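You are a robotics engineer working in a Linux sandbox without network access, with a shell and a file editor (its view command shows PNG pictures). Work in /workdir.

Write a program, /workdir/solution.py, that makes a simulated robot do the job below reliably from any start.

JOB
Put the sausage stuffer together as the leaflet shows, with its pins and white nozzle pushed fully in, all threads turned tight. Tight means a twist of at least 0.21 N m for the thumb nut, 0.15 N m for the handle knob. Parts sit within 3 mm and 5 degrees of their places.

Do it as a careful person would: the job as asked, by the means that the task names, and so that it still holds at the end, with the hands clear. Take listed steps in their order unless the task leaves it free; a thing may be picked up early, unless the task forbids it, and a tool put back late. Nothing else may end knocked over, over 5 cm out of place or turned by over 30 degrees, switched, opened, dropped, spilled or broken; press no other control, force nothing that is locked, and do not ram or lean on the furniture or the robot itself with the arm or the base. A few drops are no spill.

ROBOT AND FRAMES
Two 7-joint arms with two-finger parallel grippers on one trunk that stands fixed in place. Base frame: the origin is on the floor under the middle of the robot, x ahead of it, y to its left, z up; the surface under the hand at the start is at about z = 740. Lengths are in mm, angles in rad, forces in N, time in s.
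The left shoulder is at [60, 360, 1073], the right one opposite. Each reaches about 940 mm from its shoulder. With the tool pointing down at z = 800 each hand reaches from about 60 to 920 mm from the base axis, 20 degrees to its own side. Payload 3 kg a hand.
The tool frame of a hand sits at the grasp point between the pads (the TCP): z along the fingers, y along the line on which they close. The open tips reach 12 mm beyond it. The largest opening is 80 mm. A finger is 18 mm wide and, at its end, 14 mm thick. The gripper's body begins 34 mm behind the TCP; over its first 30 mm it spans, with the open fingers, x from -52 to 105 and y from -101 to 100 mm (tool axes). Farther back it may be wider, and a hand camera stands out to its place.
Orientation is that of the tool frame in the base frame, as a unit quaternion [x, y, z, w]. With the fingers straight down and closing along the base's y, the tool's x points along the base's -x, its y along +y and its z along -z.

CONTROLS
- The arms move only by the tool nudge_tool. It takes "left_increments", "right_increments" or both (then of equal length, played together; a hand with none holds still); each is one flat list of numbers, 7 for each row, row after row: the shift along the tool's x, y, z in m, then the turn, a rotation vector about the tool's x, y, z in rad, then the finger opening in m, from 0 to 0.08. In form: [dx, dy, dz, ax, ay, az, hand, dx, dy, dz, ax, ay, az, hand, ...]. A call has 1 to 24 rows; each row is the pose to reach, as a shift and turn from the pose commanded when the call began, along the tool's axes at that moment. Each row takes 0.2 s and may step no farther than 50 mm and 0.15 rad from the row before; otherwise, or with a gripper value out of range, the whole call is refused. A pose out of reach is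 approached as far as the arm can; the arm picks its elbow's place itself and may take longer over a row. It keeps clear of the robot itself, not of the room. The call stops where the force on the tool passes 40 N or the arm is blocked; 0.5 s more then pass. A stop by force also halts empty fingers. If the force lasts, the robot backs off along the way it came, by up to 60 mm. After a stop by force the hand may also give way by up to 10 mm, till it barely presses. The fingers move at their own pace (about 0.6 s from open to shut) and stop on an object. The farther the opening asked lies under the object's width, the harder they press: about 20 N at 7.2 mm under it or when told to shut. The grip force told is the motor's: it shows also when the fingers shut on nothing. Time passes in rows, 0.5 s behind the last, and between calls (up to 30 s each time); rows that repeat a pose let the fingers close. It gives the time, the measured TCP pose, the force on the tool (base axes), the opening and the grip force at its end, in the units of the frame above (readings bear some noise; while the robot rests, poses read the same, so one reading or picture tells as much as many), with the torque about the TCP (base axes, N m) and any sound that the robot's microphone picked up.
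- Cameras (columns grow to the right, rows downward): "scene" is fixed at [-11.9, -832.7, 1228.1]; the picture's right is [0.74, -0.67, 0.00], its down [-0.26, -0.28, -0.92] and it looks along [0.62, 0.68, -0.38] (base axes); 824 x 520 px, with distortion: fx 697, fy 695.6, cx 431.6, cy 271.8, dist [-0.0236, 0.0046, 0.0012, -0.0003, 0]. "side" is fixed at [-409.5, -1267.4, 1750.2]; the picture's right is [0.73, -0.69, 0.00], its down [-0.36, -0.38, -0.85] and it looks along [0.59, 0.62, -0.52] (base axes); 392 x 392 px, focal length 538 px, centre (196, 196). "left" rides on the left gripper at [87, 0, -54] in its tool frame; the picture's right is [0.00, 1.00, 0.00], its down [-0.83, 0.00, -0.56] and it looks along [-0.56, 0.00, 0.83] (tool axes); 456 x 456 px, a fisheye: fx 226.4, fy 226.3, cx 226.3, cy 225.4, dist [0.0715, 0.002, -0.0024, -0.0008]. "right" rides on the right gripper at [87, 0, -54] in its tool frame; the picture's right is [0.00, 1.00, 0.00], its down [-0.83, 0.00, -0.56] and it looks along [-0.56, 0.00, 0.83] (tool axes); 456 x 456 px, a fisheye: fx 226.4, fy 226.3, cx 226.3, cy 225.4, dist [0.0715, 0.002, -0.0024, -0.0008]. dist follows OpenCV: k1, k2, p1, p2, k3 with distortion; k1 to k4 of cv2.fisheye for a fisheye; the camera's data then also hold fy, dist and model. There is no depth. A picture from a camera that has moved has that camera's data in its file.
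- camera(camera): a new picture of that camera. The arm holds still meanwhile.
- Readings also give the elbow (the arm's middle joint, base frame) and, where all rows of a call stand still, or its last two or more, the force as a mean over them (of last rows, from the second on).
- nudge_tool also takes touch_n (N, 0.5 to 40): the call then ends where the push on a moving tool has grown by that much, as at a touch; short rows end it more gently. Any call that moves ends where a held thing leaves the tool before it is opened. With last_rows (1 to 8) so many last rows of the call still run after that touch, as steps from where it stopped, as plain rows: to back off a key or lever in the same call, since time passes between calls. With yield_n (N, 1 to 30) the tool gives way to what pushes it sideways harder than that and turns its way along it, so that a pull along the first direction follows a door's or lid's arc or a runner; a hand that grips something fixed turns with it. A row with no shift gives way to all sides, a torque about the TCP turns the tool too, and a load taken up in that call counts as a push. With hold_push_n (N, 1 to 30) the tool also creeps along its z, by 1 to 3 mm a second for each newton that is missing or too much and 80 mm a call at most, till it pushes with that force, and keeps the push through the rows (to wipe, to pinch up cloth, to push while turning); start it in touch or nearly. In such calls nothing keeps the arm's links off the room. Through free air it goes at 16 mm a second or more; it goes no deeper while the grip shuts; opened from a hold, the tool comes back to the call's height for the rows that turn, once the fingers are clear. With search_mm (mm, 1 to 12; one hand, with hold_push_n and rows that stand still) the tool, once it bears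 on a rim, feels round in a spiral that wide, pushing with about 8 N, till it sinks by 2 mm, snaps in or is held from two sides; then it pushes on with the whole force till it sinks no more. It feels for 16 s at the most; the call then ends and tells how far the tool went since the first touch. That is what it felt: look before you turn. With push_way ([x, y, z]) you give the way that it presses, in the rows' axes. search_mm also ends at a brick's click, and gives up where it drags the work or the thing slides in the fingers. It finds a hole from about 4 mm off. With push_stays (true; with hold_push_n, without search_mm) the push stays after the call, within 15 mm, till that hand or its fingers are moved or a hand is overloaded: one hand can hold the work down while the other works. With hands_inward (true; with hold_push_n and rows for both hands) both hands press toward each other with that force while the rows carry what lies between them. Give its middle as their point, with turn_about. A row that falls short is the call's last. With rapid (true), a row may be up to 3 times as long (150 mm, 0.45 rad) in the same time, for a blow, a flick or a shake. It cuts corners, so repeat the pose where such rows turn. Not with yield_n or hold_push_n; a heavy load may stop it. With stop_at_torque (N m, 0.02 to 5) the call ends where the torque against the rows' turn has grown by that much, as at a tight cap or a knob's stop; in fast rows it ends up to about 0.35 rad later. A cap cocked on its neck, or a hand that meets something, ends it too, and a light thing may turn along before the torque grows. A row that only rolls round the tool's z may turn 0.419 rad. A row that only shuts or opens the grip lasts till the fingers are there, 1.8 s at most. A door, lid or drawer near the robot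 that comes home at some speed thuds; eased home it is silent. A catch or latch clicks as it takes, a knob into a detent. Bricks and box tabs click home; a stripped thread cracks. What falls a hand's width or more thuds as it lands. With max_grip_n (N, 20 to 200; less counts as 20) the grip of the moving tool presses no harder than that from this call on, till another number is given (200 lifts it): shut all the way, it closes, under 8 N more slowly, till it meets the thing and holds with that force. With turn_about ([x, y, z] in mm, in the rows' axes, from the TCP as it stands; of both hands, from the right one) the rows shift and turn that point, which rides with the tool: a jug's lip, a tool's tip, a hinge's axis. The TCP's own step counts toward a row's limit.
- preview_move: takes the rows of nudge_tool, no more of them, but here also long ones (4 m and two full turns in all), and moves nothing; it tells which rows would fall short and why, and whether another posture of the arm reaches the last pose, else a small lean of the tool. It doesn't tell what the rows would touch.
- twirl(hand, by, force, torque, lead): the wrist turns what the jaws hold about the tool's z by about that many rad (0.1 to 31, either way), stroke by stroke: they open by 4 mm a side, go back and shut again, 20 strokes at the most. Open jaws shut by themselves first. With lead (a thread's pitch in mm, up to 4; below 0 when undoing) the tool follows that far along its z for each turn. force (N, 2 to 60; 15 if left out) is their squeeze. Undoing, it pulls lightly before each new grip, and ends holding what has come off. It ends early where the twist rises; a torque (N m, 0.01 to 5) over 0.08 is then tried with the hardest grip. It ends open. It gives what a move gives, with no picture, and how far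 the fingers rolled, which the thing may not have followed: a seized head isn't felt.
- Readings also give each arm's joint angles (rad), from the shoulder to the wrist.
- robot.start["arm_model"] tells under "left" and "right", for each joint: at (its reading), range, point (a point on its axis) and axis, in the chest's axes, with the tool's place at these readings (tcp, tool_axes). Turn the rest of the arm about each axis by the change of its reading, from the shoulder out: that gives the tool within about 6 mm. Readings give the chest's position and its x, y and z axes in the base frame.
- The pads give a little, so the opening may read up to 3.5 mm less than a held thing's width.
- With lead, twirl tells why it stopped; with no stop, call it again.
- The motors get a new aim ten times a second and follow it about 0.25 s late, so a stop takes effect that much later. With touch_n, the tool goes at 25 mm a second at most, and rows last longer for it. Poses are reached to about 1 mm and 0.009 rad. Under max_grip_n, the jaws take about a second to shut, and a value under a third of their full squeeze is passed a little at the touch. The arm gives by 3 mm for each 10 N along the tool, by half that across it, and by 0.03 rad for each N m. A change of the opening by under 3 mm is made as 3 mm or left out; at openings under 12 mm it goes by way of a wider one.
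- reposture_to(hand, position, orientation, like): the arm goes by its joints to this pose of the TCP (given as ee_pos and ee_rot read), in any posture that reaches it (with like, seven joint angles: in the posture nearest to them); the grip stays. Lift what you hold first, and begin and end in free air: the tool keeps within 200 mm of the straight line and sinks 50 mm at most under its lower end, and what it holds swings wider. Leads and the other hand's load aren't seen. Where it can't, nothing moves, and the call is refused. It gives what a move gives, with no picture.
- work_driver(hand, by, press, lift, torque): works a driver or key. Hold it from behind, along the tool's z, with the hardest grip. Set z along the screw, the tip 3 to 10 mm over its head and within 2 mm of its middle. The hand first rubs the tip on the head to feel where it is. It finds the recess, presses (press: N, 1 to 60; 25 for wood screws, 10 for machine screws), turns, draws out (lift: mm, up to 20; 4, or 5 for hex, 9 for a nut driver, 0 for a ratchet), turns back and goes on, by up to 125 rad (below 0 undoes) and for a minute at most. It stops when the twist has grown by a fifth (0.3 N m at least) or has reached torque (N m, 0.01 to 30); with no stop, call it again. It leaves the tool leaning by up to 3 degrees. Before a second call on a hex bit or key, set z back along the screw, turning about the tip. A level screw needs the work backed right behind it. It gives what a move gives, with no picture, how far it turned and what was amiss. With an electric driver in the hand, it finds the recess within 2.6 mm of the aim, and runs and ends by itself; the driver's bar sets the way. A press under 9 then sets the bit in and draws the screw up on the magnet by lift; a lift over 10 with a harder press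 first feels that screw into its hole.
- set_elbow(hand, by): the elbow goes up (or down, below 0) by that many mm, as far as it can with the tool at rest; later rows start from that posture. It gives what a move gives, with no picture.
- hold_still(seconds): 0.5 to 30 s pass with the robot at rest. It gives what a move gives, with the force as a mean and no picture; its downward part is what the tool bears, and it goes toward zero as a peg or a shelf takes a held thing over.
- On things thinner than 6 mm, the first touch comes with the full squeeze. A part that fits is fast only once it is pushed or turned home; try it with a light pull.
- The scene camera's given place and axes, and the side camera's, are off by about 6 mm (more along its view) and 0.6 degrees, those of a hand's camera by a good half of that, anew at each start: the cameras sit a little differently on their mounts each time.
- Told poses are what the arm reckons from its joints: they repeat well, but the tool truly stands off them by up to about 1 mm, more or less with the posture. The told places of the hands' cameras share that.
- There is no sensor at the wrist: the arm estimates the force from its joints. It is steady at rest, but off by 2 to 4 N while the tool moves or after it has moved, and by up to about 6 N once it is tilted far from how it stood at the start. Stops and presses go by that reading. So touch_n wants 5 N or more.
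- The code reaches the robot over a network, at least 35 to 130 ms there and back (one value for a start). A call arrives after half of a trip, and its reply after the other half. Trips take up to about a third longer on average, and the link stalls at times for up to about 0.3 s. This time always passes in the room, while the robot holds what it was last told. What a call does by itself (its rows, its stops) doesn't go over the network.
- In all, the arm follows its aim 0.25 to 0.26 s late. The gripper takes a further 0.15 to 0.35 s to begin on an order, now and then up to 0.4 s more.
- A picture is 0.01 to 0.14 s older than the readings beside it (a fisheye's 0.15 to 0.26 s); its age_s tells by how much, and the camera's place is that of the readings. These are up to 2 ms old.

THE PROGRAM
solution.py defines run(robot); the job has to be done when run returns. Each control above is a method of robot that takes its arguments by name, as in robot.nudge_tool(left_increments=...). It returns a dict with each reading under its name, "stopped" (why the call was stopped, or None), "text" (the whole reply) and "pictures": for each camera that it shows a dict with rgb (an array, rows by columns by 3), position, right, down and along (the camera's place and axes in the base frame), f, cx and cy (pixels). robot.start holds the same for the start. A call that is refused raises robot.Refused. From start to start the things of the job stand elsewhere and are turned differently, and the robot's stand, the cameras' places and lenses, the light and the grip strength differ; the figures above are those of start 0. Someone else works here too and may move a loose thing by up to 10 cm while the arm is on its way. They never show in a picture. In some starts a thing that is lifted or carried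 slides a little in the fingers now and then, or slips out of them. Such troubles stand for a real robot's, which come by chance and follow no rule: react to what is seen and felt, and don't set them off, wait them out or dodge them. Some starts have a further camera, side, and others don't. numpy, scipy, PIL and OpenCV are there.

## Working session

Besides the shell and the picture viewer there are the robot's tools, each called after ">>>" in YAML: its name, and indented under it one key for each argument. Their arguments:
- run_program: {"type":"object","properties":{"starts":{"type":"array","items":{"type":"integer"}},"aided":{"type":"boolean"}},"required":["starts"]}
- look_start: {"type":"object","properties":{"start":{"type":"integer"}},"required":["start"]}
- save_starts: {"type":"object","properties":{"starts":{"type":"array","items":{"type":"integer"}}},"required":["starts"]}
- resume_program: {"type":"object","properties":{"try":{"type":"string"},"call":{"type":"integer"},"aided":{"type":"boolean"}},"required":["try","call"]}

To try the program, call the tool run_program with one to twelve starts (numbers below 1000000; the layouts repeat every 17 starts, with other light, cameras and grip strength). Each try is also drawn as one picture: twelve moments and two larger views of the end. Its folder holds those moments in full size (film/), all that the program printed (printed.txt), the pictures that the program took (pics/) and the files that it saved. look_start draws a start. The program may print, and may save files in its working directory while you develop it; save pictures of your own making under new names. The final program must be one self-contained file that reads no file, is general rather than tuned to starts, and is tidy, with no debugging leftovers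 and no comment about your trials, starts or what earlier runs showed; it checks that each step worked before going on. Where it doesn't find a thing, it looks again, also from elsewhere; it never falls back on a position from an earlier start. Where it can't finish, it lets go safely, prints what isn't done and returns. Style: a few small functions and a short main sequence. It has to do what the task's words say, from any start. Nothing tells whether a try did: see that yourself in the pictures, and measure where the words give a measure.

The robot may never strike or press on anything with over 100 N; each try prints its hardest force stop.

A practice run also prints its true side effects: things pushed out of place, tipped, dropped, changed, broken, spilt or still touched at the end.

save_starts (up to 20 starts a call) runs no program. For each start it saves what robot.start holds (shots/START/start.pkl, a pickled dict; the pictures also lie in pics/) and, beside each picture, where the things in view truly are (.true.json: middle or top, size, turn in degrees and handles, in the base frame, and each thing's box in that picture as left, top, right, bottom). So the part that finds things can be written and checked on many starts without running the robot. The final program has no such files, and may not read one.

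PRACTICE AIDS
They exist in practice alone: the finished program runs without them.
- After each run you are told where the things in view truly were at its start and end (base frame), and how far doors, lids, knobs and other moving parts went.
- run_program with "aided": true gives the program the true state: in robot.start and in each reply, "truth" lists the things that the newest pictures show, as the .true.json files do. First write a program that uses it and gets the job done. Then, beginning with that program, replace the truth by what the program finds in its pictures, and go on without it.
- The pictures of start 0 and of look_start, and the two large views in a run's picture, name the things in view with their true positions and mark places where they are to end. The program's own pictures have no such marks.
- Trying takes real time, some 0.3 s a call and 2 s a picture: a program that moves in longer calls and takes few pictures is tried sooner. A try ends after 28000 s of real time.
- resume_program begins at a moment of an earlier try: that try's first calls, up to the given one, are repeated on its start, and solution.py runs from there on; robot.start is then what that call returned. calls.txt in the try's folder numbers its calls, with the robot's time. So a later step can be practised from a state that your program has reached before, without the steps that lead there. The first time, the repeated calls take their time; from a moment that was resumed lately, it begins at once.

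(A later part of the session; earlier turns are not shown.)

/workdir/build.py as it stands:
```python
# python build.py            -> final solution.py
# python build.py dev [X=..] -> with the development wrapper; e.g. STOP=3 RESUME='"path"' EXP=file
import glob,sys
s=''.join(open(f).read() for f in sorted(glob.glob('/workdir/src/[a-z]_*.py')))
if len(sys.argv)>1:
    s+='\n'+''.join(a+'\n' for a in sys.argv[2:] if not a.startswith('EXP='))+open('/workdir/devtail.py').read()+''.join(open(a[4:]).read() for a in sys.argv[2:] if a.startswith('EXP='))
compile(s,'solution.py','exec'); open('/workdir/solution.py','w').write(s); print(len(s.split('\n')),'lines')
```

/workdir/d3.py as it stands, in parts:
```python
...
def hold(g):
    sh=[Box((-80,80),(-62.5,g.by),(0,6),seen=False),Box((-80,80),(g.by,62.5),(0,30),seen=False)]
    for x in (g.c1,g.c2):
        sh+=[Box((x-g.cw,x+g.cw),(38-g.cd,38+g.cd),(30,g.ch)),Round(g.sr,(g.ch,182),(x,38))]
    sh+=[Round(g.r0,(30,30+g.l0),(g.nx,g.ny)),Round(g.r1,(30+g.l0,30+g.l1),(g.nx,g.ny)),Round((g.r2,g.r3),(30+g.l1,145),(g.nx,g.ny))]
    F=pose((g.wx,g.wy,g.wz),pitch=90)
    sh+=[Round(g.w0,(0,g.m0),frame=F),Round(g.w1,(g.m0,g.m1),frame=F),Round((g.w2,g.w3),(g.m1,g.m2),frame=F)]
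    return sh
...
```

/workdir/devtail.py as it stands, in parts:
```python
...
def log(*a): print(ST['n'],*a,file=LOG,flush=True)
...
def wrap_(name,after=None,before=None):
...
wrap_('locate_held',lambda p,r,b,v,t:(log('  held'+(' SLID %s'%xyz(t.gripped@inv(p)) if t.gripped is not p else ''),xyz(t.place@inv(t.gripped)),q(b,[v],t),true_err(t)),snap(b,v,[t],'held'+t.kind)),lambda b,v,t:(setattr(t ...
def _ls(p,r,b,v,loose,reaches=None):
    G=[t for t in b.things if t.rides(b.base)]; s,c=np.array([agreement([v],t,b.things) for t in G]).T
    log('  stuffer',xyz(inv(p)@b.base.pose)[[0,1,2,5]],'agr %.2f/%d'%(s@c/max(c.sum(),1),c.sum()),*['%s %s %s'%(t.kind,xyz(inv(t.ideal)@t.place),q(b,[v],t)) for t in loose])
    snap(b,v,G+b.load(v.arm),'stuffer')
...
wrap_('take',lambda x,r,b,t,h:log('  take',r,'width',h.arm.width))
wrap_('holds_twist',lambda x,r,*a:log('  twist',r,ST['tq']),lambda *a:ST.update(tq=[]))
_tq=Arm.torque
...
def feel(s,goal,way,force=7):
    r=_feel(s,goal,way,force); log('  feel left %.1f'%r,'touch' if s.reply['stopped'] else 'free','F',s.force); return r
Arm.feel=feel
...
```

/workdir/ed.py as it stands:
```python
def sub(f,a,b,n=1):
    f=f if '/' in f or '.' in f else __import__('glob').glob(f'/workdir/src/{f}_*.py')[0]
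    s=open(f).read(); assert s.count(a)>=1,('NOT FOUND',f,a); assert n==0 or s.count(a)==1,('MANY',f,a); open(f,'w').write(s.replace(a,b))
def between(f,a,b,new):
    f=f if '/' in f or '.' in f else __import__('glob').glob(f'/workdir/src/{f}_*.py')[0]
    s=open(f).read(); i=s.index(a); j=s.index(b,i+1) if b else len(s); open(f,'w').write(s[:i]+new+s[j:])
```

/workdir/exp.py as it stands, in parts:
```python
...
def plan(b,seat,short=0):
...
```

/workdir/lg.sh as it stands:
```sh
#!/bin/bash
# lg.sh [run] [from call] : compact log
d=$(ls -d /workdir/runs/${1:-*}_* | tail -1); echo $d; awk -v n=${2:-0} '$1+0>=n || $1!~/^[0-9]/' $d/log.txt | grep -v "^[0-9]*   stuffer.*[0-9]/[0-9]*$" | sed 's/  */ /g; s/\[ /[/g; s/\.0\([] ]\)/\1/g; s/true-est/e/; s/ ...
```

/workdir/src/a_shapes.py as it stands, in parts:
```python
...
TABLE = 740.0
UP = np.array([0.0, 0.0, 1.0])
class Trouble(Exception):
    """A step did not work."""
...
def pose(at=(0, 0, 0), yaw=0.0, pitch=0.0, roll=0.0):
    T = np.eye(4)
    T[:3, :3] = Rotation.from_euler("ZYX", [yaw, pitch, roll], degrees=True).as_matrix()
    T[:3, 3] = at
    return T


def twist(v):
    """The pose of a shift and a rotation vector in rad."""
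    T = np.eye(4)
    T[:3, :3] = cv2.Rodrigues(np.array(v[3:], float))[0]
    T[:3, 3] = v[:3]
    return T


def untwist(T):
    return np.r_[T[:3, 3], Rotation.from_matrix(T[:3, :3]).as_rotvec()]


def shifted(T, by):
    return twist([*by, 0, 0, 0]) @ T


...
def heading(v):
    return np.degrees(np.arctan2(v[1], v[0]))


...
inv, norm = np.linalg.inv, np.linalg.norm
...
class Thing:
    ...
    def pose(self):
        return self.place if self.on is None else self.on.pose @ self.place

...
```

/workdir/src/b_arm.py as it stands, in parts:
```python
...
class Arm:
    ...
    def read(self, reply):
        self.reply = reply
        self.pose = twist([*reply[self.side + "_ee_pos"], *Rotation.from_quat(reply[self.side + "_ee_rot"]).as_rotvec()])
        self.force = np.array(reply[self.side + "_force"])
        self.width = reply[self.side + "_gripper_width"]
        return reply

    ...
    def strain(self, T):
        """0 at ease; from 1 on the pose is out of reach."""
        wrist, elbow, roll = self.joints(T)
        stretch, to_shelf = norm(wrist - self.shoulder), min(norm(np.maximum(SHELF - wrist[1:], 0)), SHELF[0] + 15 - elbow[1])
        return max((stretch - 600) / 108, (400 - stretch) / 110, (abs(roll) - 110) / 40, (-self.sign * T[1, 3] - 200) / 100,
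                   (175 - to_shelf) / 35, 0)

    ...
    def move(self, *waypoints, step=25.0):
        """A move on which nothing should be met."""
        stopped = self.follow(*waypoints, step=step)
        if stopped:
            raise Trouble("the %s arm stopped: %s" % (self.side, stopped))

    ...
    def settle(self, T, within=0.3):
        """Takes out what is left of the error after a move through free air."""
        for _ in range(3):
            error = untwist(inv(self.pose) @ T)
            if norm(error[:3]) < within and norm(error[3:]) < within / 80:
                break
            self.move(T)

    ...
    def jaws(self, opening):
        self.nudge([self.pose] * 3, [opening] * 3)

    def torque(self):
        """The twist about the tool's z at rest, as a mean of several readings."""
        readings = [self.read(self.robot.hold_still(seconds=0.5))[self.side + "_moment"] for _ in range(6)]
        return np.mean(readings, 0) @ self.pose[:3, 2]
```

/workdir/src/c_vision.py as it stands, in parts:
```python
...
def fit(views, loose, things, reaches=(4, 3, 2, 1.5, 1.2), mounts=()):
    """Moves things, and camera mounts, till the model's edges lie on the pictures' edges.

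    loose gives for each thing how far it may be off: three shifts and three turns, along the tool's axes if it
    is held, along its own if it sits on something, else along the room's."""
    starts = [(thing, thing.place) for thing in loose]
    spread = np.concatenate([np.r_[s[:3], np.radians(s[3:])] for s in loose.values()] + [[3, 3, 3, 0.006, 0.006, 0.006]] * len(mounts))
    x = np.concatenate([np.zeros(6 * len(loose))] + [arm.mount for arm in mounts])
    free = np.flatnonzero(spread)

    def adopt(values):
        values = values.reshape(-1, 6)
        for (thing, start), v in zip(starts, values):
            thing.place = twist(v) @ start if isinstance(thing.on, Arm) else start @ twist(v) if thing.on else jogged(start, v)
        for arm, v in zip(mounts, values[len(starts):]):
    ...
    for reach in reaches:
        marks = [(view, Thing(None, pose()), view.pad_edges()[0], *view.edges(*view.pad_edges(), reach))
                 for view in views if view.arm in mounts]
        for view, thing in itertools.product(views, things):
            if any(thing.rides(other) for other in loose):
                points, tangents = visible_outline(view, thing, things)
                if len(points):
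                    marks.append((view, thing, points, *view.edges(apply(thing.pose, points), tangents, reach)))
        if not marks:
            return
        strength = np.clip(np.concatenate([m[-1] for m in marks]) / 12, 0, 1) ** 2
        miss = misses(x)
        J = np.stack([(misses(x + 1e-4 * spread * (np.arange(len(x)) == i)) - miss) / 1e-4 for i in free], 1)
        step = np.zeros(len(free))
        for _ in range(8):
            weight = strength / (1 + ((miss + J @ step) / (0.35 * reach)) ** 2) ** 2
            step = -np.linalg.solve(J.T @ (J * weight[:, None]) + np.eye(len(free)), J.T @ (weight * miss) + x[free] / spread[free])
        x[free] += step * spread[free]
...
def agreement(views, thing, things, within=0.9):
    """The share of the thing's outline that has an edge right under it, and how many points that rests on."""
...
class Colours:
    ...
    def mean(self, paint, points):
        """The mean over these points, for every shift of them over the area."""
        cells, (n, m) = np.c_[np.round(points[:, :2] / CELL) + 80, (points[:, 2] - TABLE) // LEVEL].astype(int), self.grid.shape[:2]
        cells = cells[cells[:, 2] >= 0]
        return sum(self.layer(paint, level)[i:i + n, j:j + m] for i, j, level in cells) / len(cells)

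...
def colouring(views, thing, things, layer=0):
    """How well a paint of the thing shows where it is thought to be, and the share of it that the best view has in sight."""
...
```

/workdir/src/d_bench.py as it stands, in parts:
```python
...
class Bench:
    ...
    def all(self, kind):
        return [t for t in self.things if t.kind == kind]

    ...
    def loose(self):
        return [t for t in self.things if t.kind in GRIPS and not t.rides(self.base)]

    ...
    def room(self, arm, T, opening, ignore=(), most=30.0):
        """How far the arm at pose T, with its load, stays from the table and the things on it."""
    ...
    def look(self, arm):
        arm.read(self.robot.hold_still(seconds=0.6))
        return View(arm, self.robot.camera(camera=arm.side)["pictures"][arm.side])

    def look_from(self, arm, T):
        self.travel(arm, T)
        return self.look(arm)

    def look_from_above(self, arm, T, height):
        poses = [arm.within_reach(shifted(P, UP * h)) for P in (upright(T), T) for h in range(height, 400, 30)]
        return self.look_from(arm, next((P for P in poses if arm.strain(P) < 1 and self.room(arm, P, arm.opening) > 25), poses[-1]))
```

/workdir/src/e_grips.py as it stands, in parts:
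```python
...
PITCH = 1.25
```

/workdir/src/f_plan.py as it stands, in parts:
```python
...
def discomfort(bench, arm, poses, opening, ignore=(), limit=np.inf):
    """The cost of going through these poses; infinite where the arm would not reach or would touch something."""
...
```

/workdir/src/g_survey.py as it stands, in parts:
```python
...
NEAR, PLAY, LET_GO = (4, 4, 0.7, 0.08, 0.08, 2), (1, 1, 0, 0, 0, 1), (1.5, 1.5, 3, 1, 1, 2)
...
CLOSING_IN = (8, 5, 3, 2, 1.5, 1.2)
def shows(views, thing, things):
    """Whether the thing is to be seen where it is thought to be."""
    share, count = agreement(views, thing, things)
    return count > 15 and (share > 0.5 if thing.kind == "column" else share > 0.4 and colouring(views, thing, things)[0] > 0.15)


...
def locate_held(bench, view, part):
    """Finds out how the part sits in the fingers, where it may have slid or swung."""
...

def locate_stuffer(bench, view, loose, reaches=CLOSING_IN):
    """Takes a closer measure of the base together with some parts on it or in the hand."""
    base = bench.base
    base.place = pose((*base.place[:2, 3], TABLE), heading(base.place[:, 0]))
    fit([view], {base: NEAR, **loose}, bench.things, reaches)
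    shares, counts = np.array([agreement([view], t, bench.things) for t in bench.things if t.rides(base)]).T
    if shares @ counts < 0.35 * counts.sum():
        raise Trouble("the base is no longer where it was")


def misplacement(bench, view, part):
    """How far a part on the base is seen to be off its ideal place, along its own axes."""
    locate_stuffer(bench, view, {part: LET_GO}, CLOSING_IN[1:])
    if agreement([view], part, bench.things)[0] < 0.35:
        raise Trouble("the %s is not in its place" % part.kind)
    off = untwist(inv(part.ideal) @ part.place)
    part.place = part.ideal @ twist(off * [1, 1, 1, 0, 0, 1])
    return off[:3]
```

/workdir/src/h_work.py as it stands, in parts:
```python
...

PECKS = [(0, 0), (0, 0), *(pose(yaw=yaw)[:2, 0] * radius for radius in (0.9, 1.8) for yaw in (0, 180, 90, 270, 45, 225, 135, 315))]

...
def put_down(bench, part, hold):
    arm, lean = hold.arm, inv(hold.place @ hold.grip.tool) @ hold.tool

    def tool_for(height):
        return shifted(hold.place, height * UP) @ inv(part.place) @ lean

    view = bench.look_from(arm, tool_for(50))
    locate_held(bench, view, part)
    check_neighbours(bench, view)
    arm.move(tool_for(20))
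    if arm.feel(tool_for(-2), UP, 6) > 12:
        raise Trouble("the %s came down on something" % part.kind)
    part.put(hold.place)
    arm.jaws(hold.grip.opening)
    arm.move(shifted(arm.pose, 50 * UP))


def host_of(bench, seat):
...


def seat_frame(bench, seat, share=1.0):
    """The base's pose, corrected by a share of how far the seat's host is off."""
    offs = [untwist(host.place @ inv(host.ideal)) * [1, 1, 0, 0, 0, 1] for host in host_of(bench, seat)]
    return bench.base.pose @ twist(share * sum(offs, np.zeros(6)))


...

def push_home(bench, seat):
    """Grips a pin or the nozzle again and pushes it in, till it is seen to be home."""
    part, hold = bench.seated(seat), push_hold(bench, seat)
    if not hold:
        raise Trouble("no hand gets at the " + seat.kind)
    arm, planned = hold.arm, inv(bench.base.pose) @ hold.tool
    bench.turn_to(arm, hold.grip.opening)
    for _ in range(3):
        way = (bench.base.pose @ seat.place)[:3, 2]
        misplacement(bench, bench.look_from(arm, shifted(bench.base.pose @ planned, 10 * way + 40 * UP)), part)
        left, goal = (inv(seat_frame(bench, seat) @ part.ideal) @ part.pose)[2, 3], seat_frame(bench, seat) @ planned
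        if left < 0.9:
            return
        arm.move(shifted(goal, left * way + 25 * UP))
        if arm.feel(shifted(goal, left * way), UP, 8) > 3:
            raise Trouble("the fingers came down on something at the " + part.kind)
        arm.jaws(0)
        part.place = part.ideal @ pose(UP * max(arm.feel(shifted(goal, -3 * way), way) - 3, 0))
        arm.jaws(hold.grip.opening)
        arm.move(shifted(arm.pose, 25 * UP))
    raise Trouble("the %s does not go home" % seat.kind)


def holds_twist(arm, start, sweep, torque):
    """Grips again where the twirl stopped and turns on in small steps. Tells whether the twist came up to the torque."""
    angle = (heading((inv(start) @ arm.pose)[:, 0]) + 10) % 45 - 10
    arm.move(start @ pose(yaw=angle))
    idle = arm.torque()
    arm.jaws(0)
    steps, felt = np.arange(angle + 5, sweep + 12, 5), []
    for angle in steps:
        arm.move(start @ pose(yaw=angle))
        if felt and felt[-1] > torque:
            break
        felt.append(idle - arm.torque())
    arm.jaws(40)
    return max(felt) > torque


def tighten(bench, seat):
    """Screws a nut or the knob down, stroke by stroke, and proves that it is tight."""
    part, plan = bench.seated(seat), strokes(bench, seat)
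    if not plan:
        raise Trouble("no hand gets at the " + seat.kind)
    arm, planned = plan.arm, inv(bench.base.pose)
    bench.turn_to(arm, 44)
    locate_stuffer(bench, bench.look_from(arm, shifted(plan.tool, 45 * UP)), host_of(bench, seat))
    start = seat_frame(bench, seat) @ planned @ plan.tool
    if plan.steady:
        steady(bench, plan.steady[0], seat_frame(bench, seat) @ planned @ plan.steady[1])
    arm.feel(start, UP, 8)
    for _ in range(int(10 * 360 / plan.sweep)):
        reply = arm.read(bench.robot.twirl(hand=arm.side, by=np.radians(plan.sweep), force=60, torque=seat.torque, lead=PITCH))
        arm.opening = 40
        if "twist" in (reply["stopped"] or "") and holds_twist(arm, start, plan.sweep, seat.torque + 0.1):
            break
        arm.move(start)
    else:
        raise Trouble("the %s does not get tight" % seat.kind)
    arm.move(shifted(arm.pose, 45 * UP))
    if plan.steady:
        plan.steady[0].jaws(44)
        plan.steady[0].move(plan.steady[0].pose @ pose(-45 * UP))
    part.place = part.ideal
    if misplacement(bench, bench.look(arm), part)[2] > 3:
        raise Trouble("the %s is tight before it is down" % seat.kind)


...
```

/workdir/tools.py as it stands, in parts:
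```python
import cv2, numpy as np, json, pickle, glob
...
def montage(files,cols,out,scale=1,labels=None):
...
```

View /workdir/v/a.jpg

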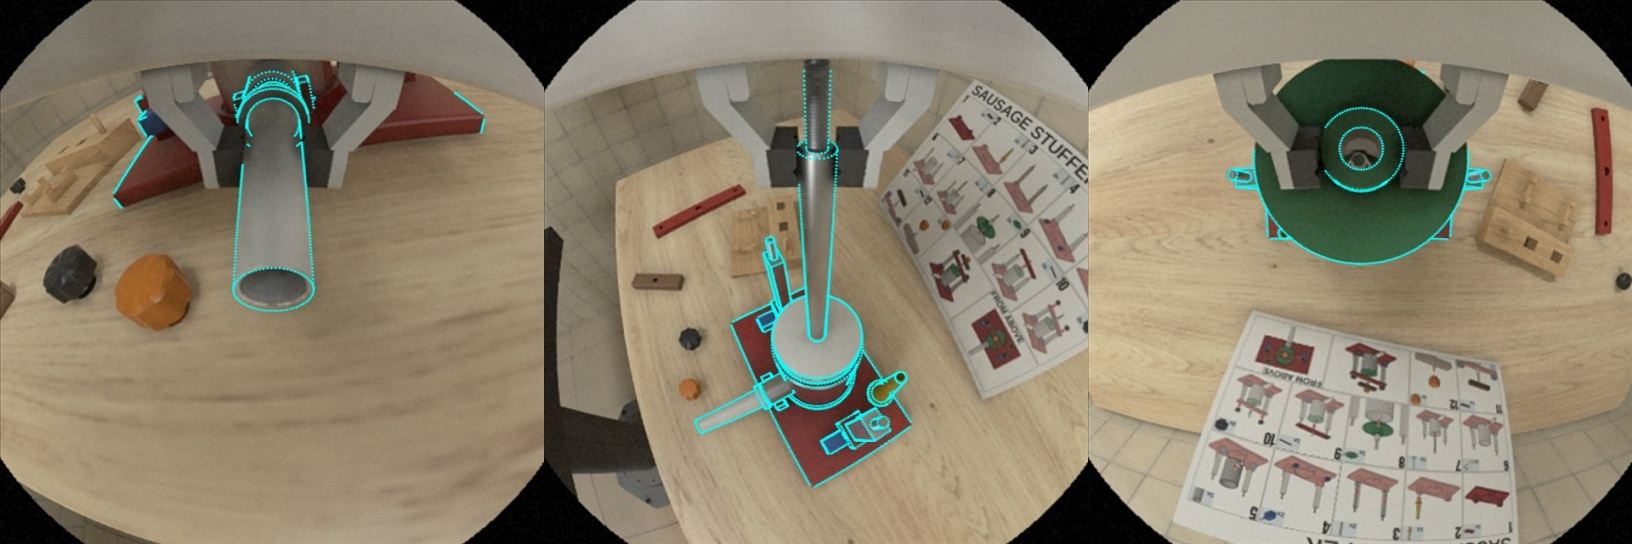

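```bash
cd /workdir; python - <<'E'
from ed import *
between('g','def locate_stuffer','def misplacement','''def locate_stuffer(bench, view, hosts, reaches=CLOSING_IN, least=0.62):
    """Takes a closer measure of the base and of some parts on it, as far as the view shows them well."""
    base, before = bench.base, {t: t.place for t in hosts}
    things = [t for t in bench.things if t.kind != "white nozzle" or t.on is not base or t in hosts]
    frame = [base] + [t for t in bench.all("column") if t.on is base]
    in_sight = sum(agreement([view], t, things)[1] for t in frame) > 120
    base.place = pose((*base.place[:2, 3], TABLE), heading(base.place[:, 0])) if in_sight else base.place
    fit([view], {base: NEAR, **hosts} if in_sight else hosts, things, reaches)
    for host in hosts:
        if agreement([view], host, things)[0] < least:
            host.place = before[host]
    shares, counts = np.array([agreement([view], t, things) for t in frame]).T
    if in_sight and shares @ counts < 0.3 * counts.sum():
        raise Trouble("the base is no longer where it was")


''')
sub('g','locate_stuffer(bench, view, {part: LET_GO}, CLOSING_IN[1:])','locate_stuffer(bench, view, {part: LET_GO}, CLOSING_IN[1:], 0)')
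sub('c','        if not marks:\n','        if not marks or not len(free):\n')
sub('c','''for s in loose.values()] + [[3, 3, 3, 0.006, 0.006, 0.006]] * len(mounts))''','''for s in loose.values()] + [[3, 3, 3, 0.006, 0.006, 0.006]] * len(mounts))''')
sub('c','''    starts = [(thing, thing.place) for thing in loose]
''','''    if not loose and not mounts:
        return
    starts = [(thing, thing.place) for thing in loose]
''')
sub('c','        if not marks or not len(free):\n','        if not marks:\n')
between('h','def seat_frame','def push_home','''def seat_frame(bench, seat):
    """The base's pose, corrected by how far the seat's host is off."""
    offs = [untwist(host.place @ inv(host.ideal)) * [1, 1, 0, 0, 0, 1] for host in host_of(bench, seat)]
    return bench.base.pose @ twist(sum(offs, np.zeros(6)))


def tool_for(bench, part, seat, left, aside=(0, 0)):
    """The pose of the hand that leaves the part so far from home."""
    return seat_frame(bench, seat) @ part.ideal @ pose((*aside, left)) @ inv(part.place)


def measure(bench, view, part, seat, reaches=CLOSING_IN[2:]):
    locate_held(bench, view, part)
    locate_stuffer(bench, view, host_of(bench, seat), reaches)


def line_up(bench, part, seat):
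    """Brings the part before its seat, with looks that show both. What goes over the rod hides it, unless held aside."""
    arm = part.on
    measure(bench, bench.look_from_above(arm, tool_for(bench, part, seat, seat.stroke + 12), 60), part, seat, CLOSING_IN)
    if seat.host == "plunger":
        sides = [tool_for(bench, part, seat, seat.stroke + 20) @ pose((0, y, 0)) for y in (-55, 55)]
        measure(bench, bench.look_from(arm, min(sides, key=lambda T: discomfort(bench, arm, [T], 0))), part, seat, CLOSING_IN)
    for left in (12, 5):
        home = tool_for(bench, part, seat, seat.short)
        if bench.room(arm, home, 0, [part]) < -2 or arm.strain(home) > 1.05:
            raise Trouble("the %s has slid too far in the fingers" % part.kind)
        measure(bench, bench.look_from(arm, tool_for(bench, part, seat, seat.stroke + left)), part, seat)


def push_in(bench, part, seat):
    """Slides the part into its seat. Where it sticks: another look, and tries round about."""
    arm, left, way = part.on, seat.stroke + 2, (bench.base.pose @ seat.place)[:3, 2]
    for count, aside in enumerate(PECKS):
        arm.settle(tool_for(bench, part, seat, left + 3, aside), 0.25)
        left = seat.short - 3 + arm.feel(tool_for(bench, part, seat, seat.short - 3, aside), way)
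        if left > seat.short + 2.5 and count % 2 == 0:
            measure(bench, bench.look(arm), part, seat)
            left = (inv(bench.base.pose @ part.ideal) @ part.pose)[2, 3]
        if left <= seat.short + 2.5:
            return True
        arm.move(shifted(arm.pose, 3 * way))
    return False


def install(bench, part, hold, seat):
    arm, part.ideal, way = hold.arm, inv(bench.base.pose) @ hold.place, hold.place[:3, 2]
    line_up(bench, part, seat)
    legs = [seat._replace(short=33), seat._replace(host=None, stroke=28)] if seat.kind == "bar" else [seat]
    if not all(push_in(bench, part, leg) for leg in legs):
        arm.move(tool_for(bench, part, seat, seat.stroke + 10), step=10)
        raise Trouble("the %s does not go in" % part.kind)
    place = inv(bench.base.pose) @ part.pose
    if seat.torque:
        arm.move(arm.pose @ pose(UP * PITCH / 6, 60))
    part.place, part.on = part.ideal @ pose((inv(part.ideal) @ place)[:3, 3]), bench.base
    arm.jaws(hold.grip.opening)
    arm.move(shifted(arm.pose, 35 * way if seat.kind == "pin" else 45 * UP))
    if misplacement(bench, bench.look(arm), part)[2] > seat.short + 4:
        raise Trouble("the %s is not in its place" % part.kind)


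''')
sub('h','''    def tool_for(height):
        return shifted(hold.place, height * UP) @ inv(part.place) @ lean

    view = bench.look_from(arm, tool_for(50))''','''    def hovering(height):
        return shifted(hold.place, height * UP) @ inv(part.place) @ lean

    view = bench.look_from(arm, hovering(50))''')
sub('h','arm.move(tool_for(20))\n    if arm.feel(tool_for(-2), UP, 6) > 12:','arm.move(hovering(20))\n    if arm.feel(hovering(-5 if hold.lifted else -2), UP, 6) > 12:'.replace('-5 if hold.lifted else -2','-2'))
sub('devtail.py','def _ls(p,r,b,v,loose,reaches=None):','def _ls(p,r,b,v,loose,*a):')
E
python build.py dev MAXSB=1 RESUME='"/workdir/runs/047_start0/s400.pkl"'
```

```text
1620 lines
```

>>> resume_program:
  try: "047_start0"
  call: 400
  aided: true

```text
start 0: the program ran to its end; ended at 1529 s after 437 calls; force stops 0; side effects: none; picture: runs/048_start0/film.png
truly, at the start (base frame, mm): stuffer base middle [636.0, -150.0, 768.0], turned -90.0 degrees; column middle [728.0, 148.0, 834.0], turned -109.0 degrees; lock pin middle [516.0, -224.0, 748.0], turned -177.0 degrees; column middle [710.0, 96.0, 834.0], turned -109.0 degrees; lock pin middle [435.0, -8.0, 748.0], turned 150.0 degrees; stuffer barrel middle [634.0, -367.0, 797.0], turned 118.0 degrees; wide nozzle middle [646.0, 126.0, 770.0], turned -91.0 degrees; plunger middle [551.0, -572.0, 850.0], turned -177.0 degrees; barrel cover middle [476.0, -403.0, 754.0], turned -132.0 degrees; cross bar middle [583.0, 258.0, 746.0], turned 7.0 degrees; plunger handle middle [465.0, 115.0, 748.0], turned 150.0 degrees; narrow nozzle middle [692.0, 46.0, 827.0], turned -109.0 degrees; thumb nut middle [497.0, -21.0, 751.0], turned -103.0 degrees; thumb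 nut middle [759.0, -83.0, 751.0], turned -55.0 degrees; handle knob middle [473.0, -93.0, 752.0], turned 7.0 degrees; parts holder middle [676.0, 113.0, 767.0], turned -109.0 degrees
truly, at the end (base frame, mm): stuffer base middle [636.0, -150.0, 768.0], turned -90.0 degrees; column middle [640.0, -238.0, 844.0], turned -91.0 degrees; lock pin middle [628.0, -62.0, 780.0], turned -92.0 degrees; column middle [640.0, -62.0, 844.0], turned -91.0 degrees; lock pin middle [628.0, -238.0, 780.0], turned -89.0 degrees; stuffer barrel middle [626.0, -150.0, 813.0], turned -90.0 degrees; wide nozzle middle [536.0, -151.0, 778.0], turned 86.0 degrees; plunger middle [640.0, -150.0, 870.0], turned -130.0 degrees; barrel cover middle [641.0, -150.0, 878.0], turned -27.0 degrees; cross bar middle [641.0, -149.0, 912.0], turned -90.0 degrees; plunger handle middle [465.0, 115.0, 748.0], turned 150.0 degrees; narrow nozzle middle [689.0, -217.0, 813.0], turned -150.0 degrees; thumb nut middle [640.0, -62.0, 929.0], turned -142.0 degrees; thumb nut middle [640.0, -238.0, 929.0], turned -33.0 degrees; handle knob middle [473.0, -93.0, 752.0], turned 7.0 degrees; parts holder middle [676.0, 113.0, 767.0], turned -109.0 degrees
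Setback: the handle is no longer where it was
Setback: the handle is no longer where it was
```

```bash
cd /workdir; ./lg.sh 048 0 190 | grep -v " locate \| take True" 
```

```text
/workdir/runs/048_start0
400 STEP 9 bar
400 PLAN bar SEAT right from [582 258] grip 2 cost 11 t 0/429
409 feel left 0 free F [-1.5 -0.8 0]
415 held [0.8 0.9 -0.8 -0 -0.1 -0.3] 0.90/438 col 0.62 e [1 1 -1] t0
415 stuffer [-0 0 0 -0] 0.27/57 plunger [1.3 -0.6 0.4 0 0 -0] 0.00/0 col 0.00
418 held [1.1 0.8 -0.3 0 -0 -0.2] 0.88/438 col 0.61 e [1 0 -0] t0
418 stuffer [-1.1 -0.3 0.6 -0.1] 0.55/612 plunger [1.3 -0.6 0.4 0 0 -0] 0.58/119 col 0.00
421 held [0.9 0.7 -0.6 -0 -0.2 -0.2] 0.90/439 col 0.62 e [1 0 -1] t0
421 stuffer [0 -0 0 -0] 0.62/99 plunger [1.3 -0.6 0.4 0 0 -0] 0.00/0 col 0.00
424 held [0.6 0.8 -0.4 -0 -0.2 -0.2] 0.89/439 col 0.61 e [1 1 -0] t0
424 stuffer [0 -0 0 -0] 0.50/106 plunger [1.3 -0.6 0.4 0 0 -0] 0.00/0 col 0.00
428 feel left 0.1 free F [-0.6 0 -2.5]
432 feel left 2.5 free F [-1.2 3.1 1.9]
436 stuffer [-0.1 -0.1 -0.2 -0.1] 0.69/1295 bar [-0.3 -0.3 -0.3 -0 -0.1 0.3] 0.83/428 col 0.77
436 TRUE bar [0 1 172] y0 t0 z166.0;
436 STEP 10 nut
436 PLAN nut SEAT right from [497 -22] grip 0 cost 1 t 657/477
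444 feel left -0.1 free F [-2.1 0.3 -0.6]
449 held [-0.3 0.9 -0.8 -0 -0 -0] 0.47/147 col 0.74 e [0 1 -0] t1
449 stuffer [0.3 -0.3 -0.1 -0] 0.69/1127 column [0.9 0 -0 0 0 -1] 0.82/28 col 0.00
452 held [-0.3 0.2 -0.8 -0 -0 -0] 0.41/174 col 0.73 e [-0 1 0] t0
452 stuffer [-0.2 0 -0.1 -0] 0.71/1148 column [0.9 0 -0 0 0 -1] 0.51/35 col 0.00
455 held [0.1 0.5 -0.5 -0 -0 -0] 0.51/151 col 0.75 e [0 1 -0] t1
455 stuffer [0.1 0.1 0 0] 0.67/1082 column [0.9 0 -0 0 0 -1] 0.56/21 col 0.00
459 feel left 3.3 touch F [-0.8 1 -1.9]
464 stuffer [-0.6 0.7 0.3 -0.1] 0.59/2134 nut [-0.8 3 8.4 -0.4 -0.3 0] 0.54/176 col 0.70
464 TRUE nut [-88 0 196] y-89 t0 z185.0;
467 stuffer [1.1 -0.3 -0 0.1] 0.57/1946 column [0.3 0 -0 0 0 -0.7] 0.75/110 col 0.00
468 feel left -0.4 free F [-1.5 1.1 -0.9]
515 twirl the twist at the wrist rose to the torque asked for
609 twist True [-0.08, -0.1, -0.28, -0.22, -0.24, -0.26, -0.16, -0.15, -0.22, -0.19, -0.14, -0.19, -0.4]
612 stuffer [-1.3 -0 0 -0.1] 0.62/2193 nut [-0.8 1.5 0.6 -0.2 -0.4 0] 0.50/176 col 0.78
612 TRUE nut [-88 0 189] y-53 t0 z178.0;
612 STEP 11 nut
612 PLAN nut to [446 0] left from [771 350] grip 0 cost 1 t 1067/1123
621 feel left 0.7 free F [-1.9 -0.4 -0.4]
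626 held [-0.5 -0.3 -0.7 0 -0 0] 0.43/153 col 0.43 e [0 0 -0] t1
628 feel left 2.3 touch F [-2.1 0.4 -1.7]
630 PLAN nut SEAT right from [446 0] grip 0 cost 1 t 1100/1154
641 feel left -0.3 free F [-1.6 -1.4 -1.2]
646 held [-0 0.3 -0.7 -0 -0 -0] 0.43/153 col 0.73 e [0 1 -1] t0
646 stuffer [0.2 0.1 -0.4 0] 0.60/1379 column [-1.1 -0.2 0 -0 -0 0.1] 0.77/116 col 0.00
649 held [0 0.3 -0.5 -0 -0 -0] 0.46/153 col 0.74 e [0 1 -0] t1
649 stuffer [0.5 -0.1 0 0] 0.57/1726 column [-1.5 -0.5 0 -0 -0 -0.1] 0.76/163 col 0.01
652 held [-0.2 0.3 -0.8 -0 -0 -0] 0.43/153 col 0.70 e [0 1 -0] t0
652 stuffer [0.3 -0 0.4 -0] 0.54/1721 column [-1.7 -0.4 0 -0 -0 -0.3] 0.85/151 col 0.01
656 feel left 2.9 free F [-1.4 -1.1 1.1]
661 stuffer [-0.3 0.2 0.3 -0.1] 0.59/2009 nut [0.4 1 7.2 -0.5 -0.3 0] 0.51/176 col 0.79
661 TRUE nut [-88 0 189] y-53 t0 z178.0; nut [87 0 196] y20 t0 z185.0;
664 stuffer [0.7 -0.6 -0.9 -0.3] 0.56/1947 column [-1.1 -0.8 0 -0 -0 -0.1] 0.81/122 col 0.00
665 feel left -0.5 free F [-1.2 -0.4 -0.6]
696 twirl the twist at the wrist rose to the torque asked for
797 twist True [0.03, -0.18, -0.24, -0.18, -0.18, -0.23, -0.18, -0.23, -0.21, -0.04, -0.13, -0.19, -0.19, -0.28]
800 stuffer [-0.5 0.3 0.3 0.6] 0.54/1656 nut [-1.1 0.9 0.6 -0.1 -0.4 -0] 0.50/175 col 0.80
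800 TRUE nut [-88 0 189] y-52 t0 z178.0; nut [88 0 189] y57 t0 z178.0;
800 STEP 12 handle
800 PLAN handle SEAT right from [465 114] grip 0 cost 2 t 1470/1862
804 take None width 49.9
804 >>> Setback: the handle is no longer where it was
832 SURVEY done t 1514/1896 [1.2 -2.1 3.8 -0.1 -0.2 0.1] [-2.3 1.9 -4.3 -0 -0.5 -0.2]
832 STEP 12 handle
832 PLAN handle SEAT right from [466 115] grip 0 cost 2 t 1514/1896
837 take None width 49.9
837 >>> Setback: the handle is no longer where it was
837 EXIT
837 END t 1529/1904
```

```bash
cd /workdir; sed -n '466,474p;510,526p;606,610p;690,698p' runs/048_start0/calls.txt | tr '\n' ';'; python - <<'E'
from tools import *
fs=[f'runs/048_start0/o0{n}.jpg' for n in ('455_heldnut','612_stuffer','804_lochandle')]; montage(fs,3,'v/a.jpg',0.85)
E
./lg.sh 048 800 190 | grep locate
```

```text
466 701.4 s hold_still;467 701.5 s camera;468 704.2 s nudge_tool;469 711.8 s twirl;470 715.0 s nudge_tool;471 722.5 s twirl;472 725.8 s nudge_tool;473 733.3 s twirl;474 736.5 s nudge_tool;510 929.0 s nudge_tool;511 936.5 s twirl;512 939.7 s nudge_tool;513 947.1 s twirl;514 950.3 s nudge_tool;515 965.7 s twirl;516 967.0 s nudge_tool;517 968.0 s hold_still;518 969.1 s hold_still;519 970.2 s hold_still;520 971.2 s hold_still;521 972.3 s hold_still;522 973.4 s hold_still;523 974.9 s nudge_tool;524 975.7 s nudge_tool;525 976.8 s hold_still;526 977.8 s hold_still;606 1060.3 s hold_still;607 1061.4 s hold_still;608 1062.2 s nudge_tool;609 1064.5 s nudge_tool;610 1065.4 s nudge_tool;690 1318.8 s twirl;691 1323.2 s nudge_tool;692 1331.0 s twirl;693 1335.4 s nudge_tool;694 1343.3 s twirl;695 1347.7 s nudge_tool;696 1363.2 s twirl;697 1364.5 s nudge_tool;698 1365.6 s hold_still;804 locate handle [-0.3 1 0 -0.2] 0.75/166 col 0.08 e [0 2 0] t0
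837 locate handle [-0.3 1.8 0 -0.4] 0.72/166 col 0.05 e [-0 2 0] t0
```

View /workdir/v/a.jpg

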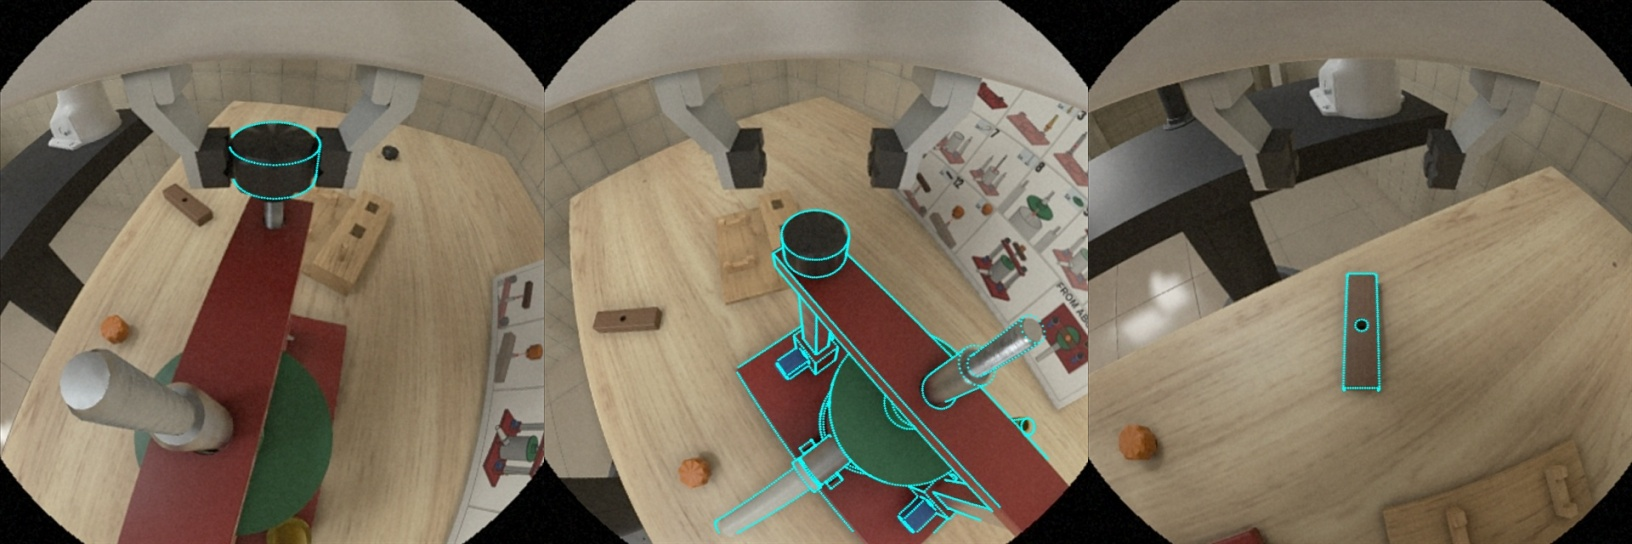

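```bash
cd /workdir; cat > v/e1.py <<'E'

def experiment(R):
    a=Arm(R,'right'); a.opening=40
    def ny():
        R.camera(camera='right'); u=min((u for u in ST['truth'] if u['name']=='thumb nut'),key=lambda u:norm(np.array(u['centre'])-a.pose[:3,3])); return u['yaw']
    def rd(tag,n=4):
        m=[a.reply['right_moment'][2]]+[a.read(R.hold_still(seconds=0.5))['right_moment'][2] for _ in range(n)]
        log(tag,'tool %.1f'%heading(a.pose[:,0]),'nut',ny(),'w',a.width,'gf',a.reply['right_gripper_force'],'Mz',m,'q7 %.3f'%a.reply['right_joint angles'][6])
    log(R.start['text'][:1500]); rd('stop')
    T=a.pose
    a.jaws(0); rd('shut')
    for k in range(5,65,5):
        a.move(T@pose(yaw=k)); rd(k)
    a.jaws(40); rd('open')
    log([a.read(R.hold_still(seconds=s))['right_moment'][2] for s in (0.5,0.5,0.5,3,3,3,3,3,3,10,10,10,10)])
    for k in (55,50,45,50,55,60,65):
        a.move(T@pose(yaw=k)); rd(k)
E
python build.py dev EXP=v/e1.py
```

```text
1635 lines
```

>>> resume_program:
  try: "048_start0"
  call: 515
  aided: true

```text
start 0: the program ran to its end; ended at 1146 s after 144 calls; force stops 0; side effects: none; picture: runs/049_start0/film.png
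truly, at the start (base frame, mm): stuffer base middle [636.0, -150.0, 768.0], turned -90.0 degrees; column middle [728.0, 148.0, 834.0], turned -109.0 degrees; lock pin middle [516.0, -224.0, 748.0], turned -177.0 degrees; column middle [710.0, 96.0, 834.0], turned -109.0 degrees; lock pin middle [435.0, -8.0, 748.0], turned 150.0 degrees; stuffer barrel middle [634.0, -367.0, 797.0], turned 118.0 degrees; wide nozzle middle [646.0, 126.0, 770.0], turned -91.0 degrees; plunger middle [551.0, -572.0, 850.0], turned -177.0 degrees; barrel cover middle [476.0, -403.0, 754.0], turned -132.0 degrees; cross bar middle [583.0, 258.0, 746.0], turned 7.0 degrees; plunger handle middle [465.0, 115.0, 748.0], turned 150.0 degrees; narrow nozzle middle [692.0, 46.0, 827.0], turned -109.0 degrees; thumb nut middle [497.0, -21.0, 751.0], turned -103.0 degrees; thumb nut middle [759.0, -83.0, 751.0], turned -55.0 degrees; handle knob middle [473.0, -93.0, 752.0], turned 7.0 degrees; parts holder middle [676.0, 113.0, 767.0], turned -109.0 degrees
truly, at the end (base frame, mm): stuffer base middle [636.0, -150.0, 768.0], turned -90.0 degrees; column middle [640.0, -238.0, 844.0], turned -90.0 degrees; lock pin middle [629.0, -62.0, 780.0], turned -91.0 degrees; column middle [640.0, -62.0, 844.0], turned -91.0 degrees; lock pin middle [629.0, -238.0, 780.0], turned -90.0 degrees; stuffer barrel middle [626.0, -150.0, 813.0], turned -90.0 degrees; wide nozzle middle [537.0, -150.0, 778.0], turned 86.0 degrees; plunger middle [642.0, -149.0, 870.0], turned -130.0 degrees; barrel cover middle [642.0, -150.0, 878.0], turned -27.0 degrees; cross bar middle [641.0, -149.0, 912.0], turned -90.0 degrees; plunger handle middle [465.0, 115.0, 748.0], turned 150.0 degrees; narrow nozzle middle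 [690.0, -216.0, 813.0], turned -150.0 degrees; thumb nut middle [640.0, -62.0, 929.0], turned -144.0 degrees; thumb nut middle [772.0, 350.0, 751.0], turned 36.0 degrees; handle knob middle [473.0, -93.0, 752.0], turned 7.0 degrees; parts holder middle [676.0, 113.0, 767.0], turned -109.0 degrees
```

```bash
cd /workdir; cat runs/049*/log.txt | cut -c1-260
```

```text
0 clock: 965.7
left_ee_pos: [678.4, 329.6, 1250.7]
left_ee_rot: [-0.001, 1.0, 0.002, 0.001]
left_force: [-1.9, 0.6, 0.0]
left_mean force: [-1.92, 0.65, 0.06]
left_moment: [-0.02, -0.09, 0.09]
left_gripper_width: 80.0
left_gripper_force: 0.1
left_joint angles: [-0.087, 0.222, 0.164, 1.321, -0.04, 1.6, 0.073]
left_elbow: [210.0, 360.1, 1363.0]
right_ee_pos: [640.7, -63.5, 939.5]
right_ee_rot: [0.858, -0.514, 0.002, 0.001]
right_force: [-0.3, -0.9, -1.4]
right_mean force: [-0.32, -0.96, -1.38]
right_moment: [0.18, -0.16, 0.04]
right_gripper_width: 47.4
right_gripper_force: 0.0
right_joint angles: [0.096, 0.49, 0.424, 1.785, -0.253, 0.918, -1.433]
right_elbow: [271.0, -306.0, 1316.0]
chest position: [-0.2, 0.2, 1073.0]
chest axes: [[1.0, 0.0, 0.0], [0.0, 1.0, 0.0], [0.0, 0.0, 1.0]]
fingers rolled: 0.733
strokes: 2
stopped: the twist at the wrist rose to the torque asked for
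5 stop tool -61.8 nut -129.0 w 47.4 gf 0.1 Mz [0.04, 0.04, 0.04, 0.04, 0.05] q7 -1.433
11 shut tool -61.8 nut -129.0 w 29.3 gf 20.1 Mz [0.04, 0.05, 0.04, 0.04, 0.05] q7 -1.433
17 5 tool -66.4 nut -134.0 w 29.3 gf 19.9 Mz [0.42, 0.24, 0.29, 0.24, 0.15] q7 -1.356
23 10 tool -71.7 nut -139.0 w 29.3 gf 19.9 Mz [0.54, 0.4, 0.34, 0.28, 0.26] q7 -1.271
29 15 tool -76.9 nut -141.0 w 29.8 gf 20.6 Mz [0.57, 0.43, 0.34, 0.29, 0.24] q7 -1.185
35 20 tool -81.8 nut -142.0 w 30.2 gf 20.3 Mz [0.48, 0.38, 0.31, 0.28, 0.26] q7 -1.108
41 25 tool -87.0 nut -142.0 w 30.9 gf 20.5 Mz [0.47, 0.38, 0.32, 0.3, 0.29] q7 -1.021
47 30 tool -91.9 nut -143.0 w 31.4 gf 20.3 Mz [0.36, 0.32, 0.29, 0.28, 0.26] q7 -0.939
53 35 tool -96.8 nut -143.0 w 31.4 gf 19.9 Mz [0.32, 0.28, 0.26, 0.25, 0.23] q7 -0.857
59 40 tool -101.7 nut -143.0 w 31.4 gf 19.6 Mz [0.27, 0.26, 0.23, 0.21, 0.21] q7 -0.780
65 45 tool -107.1 nut -143.0 w 31.0 gf 20.3 Mz [0.19, 0.17, 0.18, 0.18, 0.17] q7 -0.691
71 50 tool -111.6 nut -143.0 w 30.6 gf 19.8 Mz [0.05, 0.05, 0.05, 0.04, 0.05] q7 -0.616
77 55 tool -117.1 nut -143.0 w 29.8 gf 19.6 Mz [0.11, 0.09, 0.1, 0.1, 0.11] q7 -0.529
83 60 tool -121.5 nut -144.0 w 29.3 gf 20.2 Mz [0.36, 0.36, 0.28, 0.31, 0.29] q7 -0.456
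89 open tool -122.0 nut -144.0 w 40.3 gf 0.1 Mz [0.04, 0.06, 0.05, 0.04, 0.05] q7 -0.442
102 [0.05, 0.05, 0.05, 0.05, 0.05, 0.05, 0.04, 0.04, 0.04, 0.05, 0.05, 0.04, 0.05]
108 55 tool -117.1 nut -144.0 w 40.3 gf 0.0 Mz [0.02, 0.0, -0.02, -0.01, -0.01] q7 -0.529
114 50 tool -111.8 nut -144.0 w 40.3 gf 0.2 Mz [0.07, 0.08, 0.06, 0.07, 0.07] q7 -0.614
120 45 tool -106.8 nut -144.0 w 40.3 gf 0.1 Mz [0.0, -0.02, -0.02, -0.02, -0.03] q7 -0.691
126 50 tool -111.8 nut -144.0 w 40.3 gf 0.1 Mz [0.09, 0.09, 0.1, 0.09, 0.09] q7 -0.607
132 55 tool -116.7 nut -144.0 w 40.3 gf 0.1 Mz [0.16, 0.16, 0.15, 0.15, 0.15] q7 -0.534
138 60 tool -122.1 nut -144.0 w 40.3 gf 0.0 Mz [0.03, 0.03, 0.03, 0.02, 0.02] q7 -0.445
144 65 tool -126.4 nut -144.0 w 40.3 gf 0.1 Mz [0.06, 0.06, 0.06, 0.07, 0.06] q7 -0.374
144 END t 1146/748
```

```bash
cd /workdir; python - <<'E'
from ed import *
between('h','def holds_twist','def tighten','''def holds_twist(arm, start, sweep, torque):
    """Grips again where the twirl stopped and turns on in small steps. Tells whether the twist came up to the torque,
    or the part stayed behind and forced the jaws apart, twice."""
    angle = (heading((inv(start) @ arm.pose)[:, 0]) + 10) % 45 - 10
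    arm.move(start @ pose(yaw=angle))
    arm.jaws(0)
    snug, proofs = arm.width, 0
    for angle in np.arange(angle + 5, sweep + 12, 5):
        arm.move(start @ pose(yaw=angle))
        snug, proofs = min(snug, arm.width), proofs + (arm.twist > torque or arm.width > snug + 0.5)
        if proofs == 2:
            break
    arm.jaws(40)
    return proofs == 2


''')
sub('h','''    for _ in range(int(10 * 360 / plan.sweep)):
''','''    idle = []
    for _ in range(int(14 * 360 / plan.sweep)):
        idle.append(arm.twist)
''')
sub('h','seat.torque + 0.1)','np.mean(idle) + seat.torque + TWIST_DOUBT)')
sub('h','PECKS = [','TWIST_DOUBT = 0.18  # N m by which the reading of a twist may be too high\nPECKS = [')
between('b','\n    def torque(self)',None,'')
sub('b','''        self.width = reply[self.side + "_gripper_width"]
''','''        self.width, self.twist = reply[self.side + "_gripper_width"], -self.pose[:3, 2] @ reply[self.side + "_moment"]
''')
sub('b','''        self.force = np.array(reply[self.side + "_force"])\n''','')
sub('g','''(share > 0.5 if thing.kind == "column" else share > 0.4 and colouring(views, thing, things)[0] > 0.15)''','''(share > (0.5 if thing.kind == "column" else 0.65) or share > 0.38 and colouring(views, thing, things)[0] > 0.15)''')
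between('devtail.py',"wrap_('holds_twist'","_feel=","""wrap_('holds_twist',lambda x,r,a,s,sw,tq:log('  twist',r,'need %.2f'%tq,ST['tq']),lambda *a:ST.update(tq=[]))
_mv=Arm.move
def mv(s,*a,**k): _mv(s,*a,**k); ST.get('tq',[]).append((round(float(s.twist),2),s.width))
Arm.move=mv
""")
sub('devtail.py',"'F',s.force","'F',np.array(s.reply[s.side+'_force'])")
E
grep -n "\.force" src/*
python build.py dev MAXSB=1 RESUME='"/workdir/runs/048_start0/s800.pkl"'
```

```text
1617 lines
```

>>> resume_program:
  try: "048_start0"
  call: 800
  aided: true

```text
start 0: the program ran to its end; ended at 2045 s after 190 calls; force stops 0; side effects: none; picture: runs/050_start0/film.png
truly, at the start (base frame, mm): stuffer base middle [636.0, -150.0, 768.0], turned -90.0 degrees; column middle [728.0, 148.0, 834.0], turned -109.0 degrees; lock pin middle [516.0, -224.0, 748.0], turned -177.0 degrees; column middle [710.0, 96.0, 834.0], turned -109.0 degrees; lock pin middle [435.0, -8.0, 748.0], turned 150.0 degrees; stuffer barrel middle [634.0, -367.0, 797.0], turned 118.0 degrees; wide nozzle middle [646.0, 126.0, 770.0], turned -91.0 degrees; plunger middle [551.0, -572.0, 850.0], turned -177.0 degrees; barrel cover middle [476.0, -403.0, 754.0], turned -132.0 degrees; cross bar middle [583.0, 258.0, 746.0], turned 7.0 degrees; plunger handle middle [465.0, 115.0, 748.0], turned 150.0 degrees; narrow nozzle middle [692.0, 46.0, 827.0], turned -109.0 degrees; thumb nut middle [497.0, -21.0, 751.0], turned -103.0 degrees; thumb nut middle [759.0, -83.0, 751.0], turned -55.0 degrees; handle knob middle [473.0, -93.0, 752.0], turned 7.0 degrees; parts holder middle [676.0, 113.0, 767.0], turned -109.0 degrees
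truly, at the end (base frame, mm): stuffer base middle [636.0, -150.0, 768.0], turned -90.0 degrees; column middle [640.0, -238.0, 844.0], turned -91.0 degrees; lock pin middle [628.0, -62.0, 780.0], turned -91.0 degrees; column middle [640.0, -62.0, 844.0], turned -91.0 degrees; lock pin middle [628.0, -238.0, 780.0], turned -88.0 degrees; stuffer barrel middle [625.0, -149.0, 813.0], turned -90.0 degrees; wide nozzle middle [535.0, -151.0, 777.0], turned 82.0 degrees; plunger middle [640.0, -150.0, 870.0], turned -96.0 degrees; barrel cover middle [639.0, -150.0, 878.0], turned -33.0 degrees; cross bar middle [641.0, -149.0, 912.0], turned -90.0 degrees; plunger handle middle [639.0, -150.0, 958.0], turned 89.0 degrees; narrow nozzle middle [689.0, -217.0, 813.0], turned -150.0 degrees; thumb nut middle [640.0, -62.0, 929.0], turned -141.0 degrees; thumb nut middle [639.0, -238.0, 929.0], turned -32.0 degrees; handle knob middle [640.0, -150.0, 978.0], turned 27.0 degrees; parts holder middle [676.0, 113.0, 767.0], turned -109.0 degrees
Setback: no hand gets at the pin
Setback: no hand gets at the pin
```

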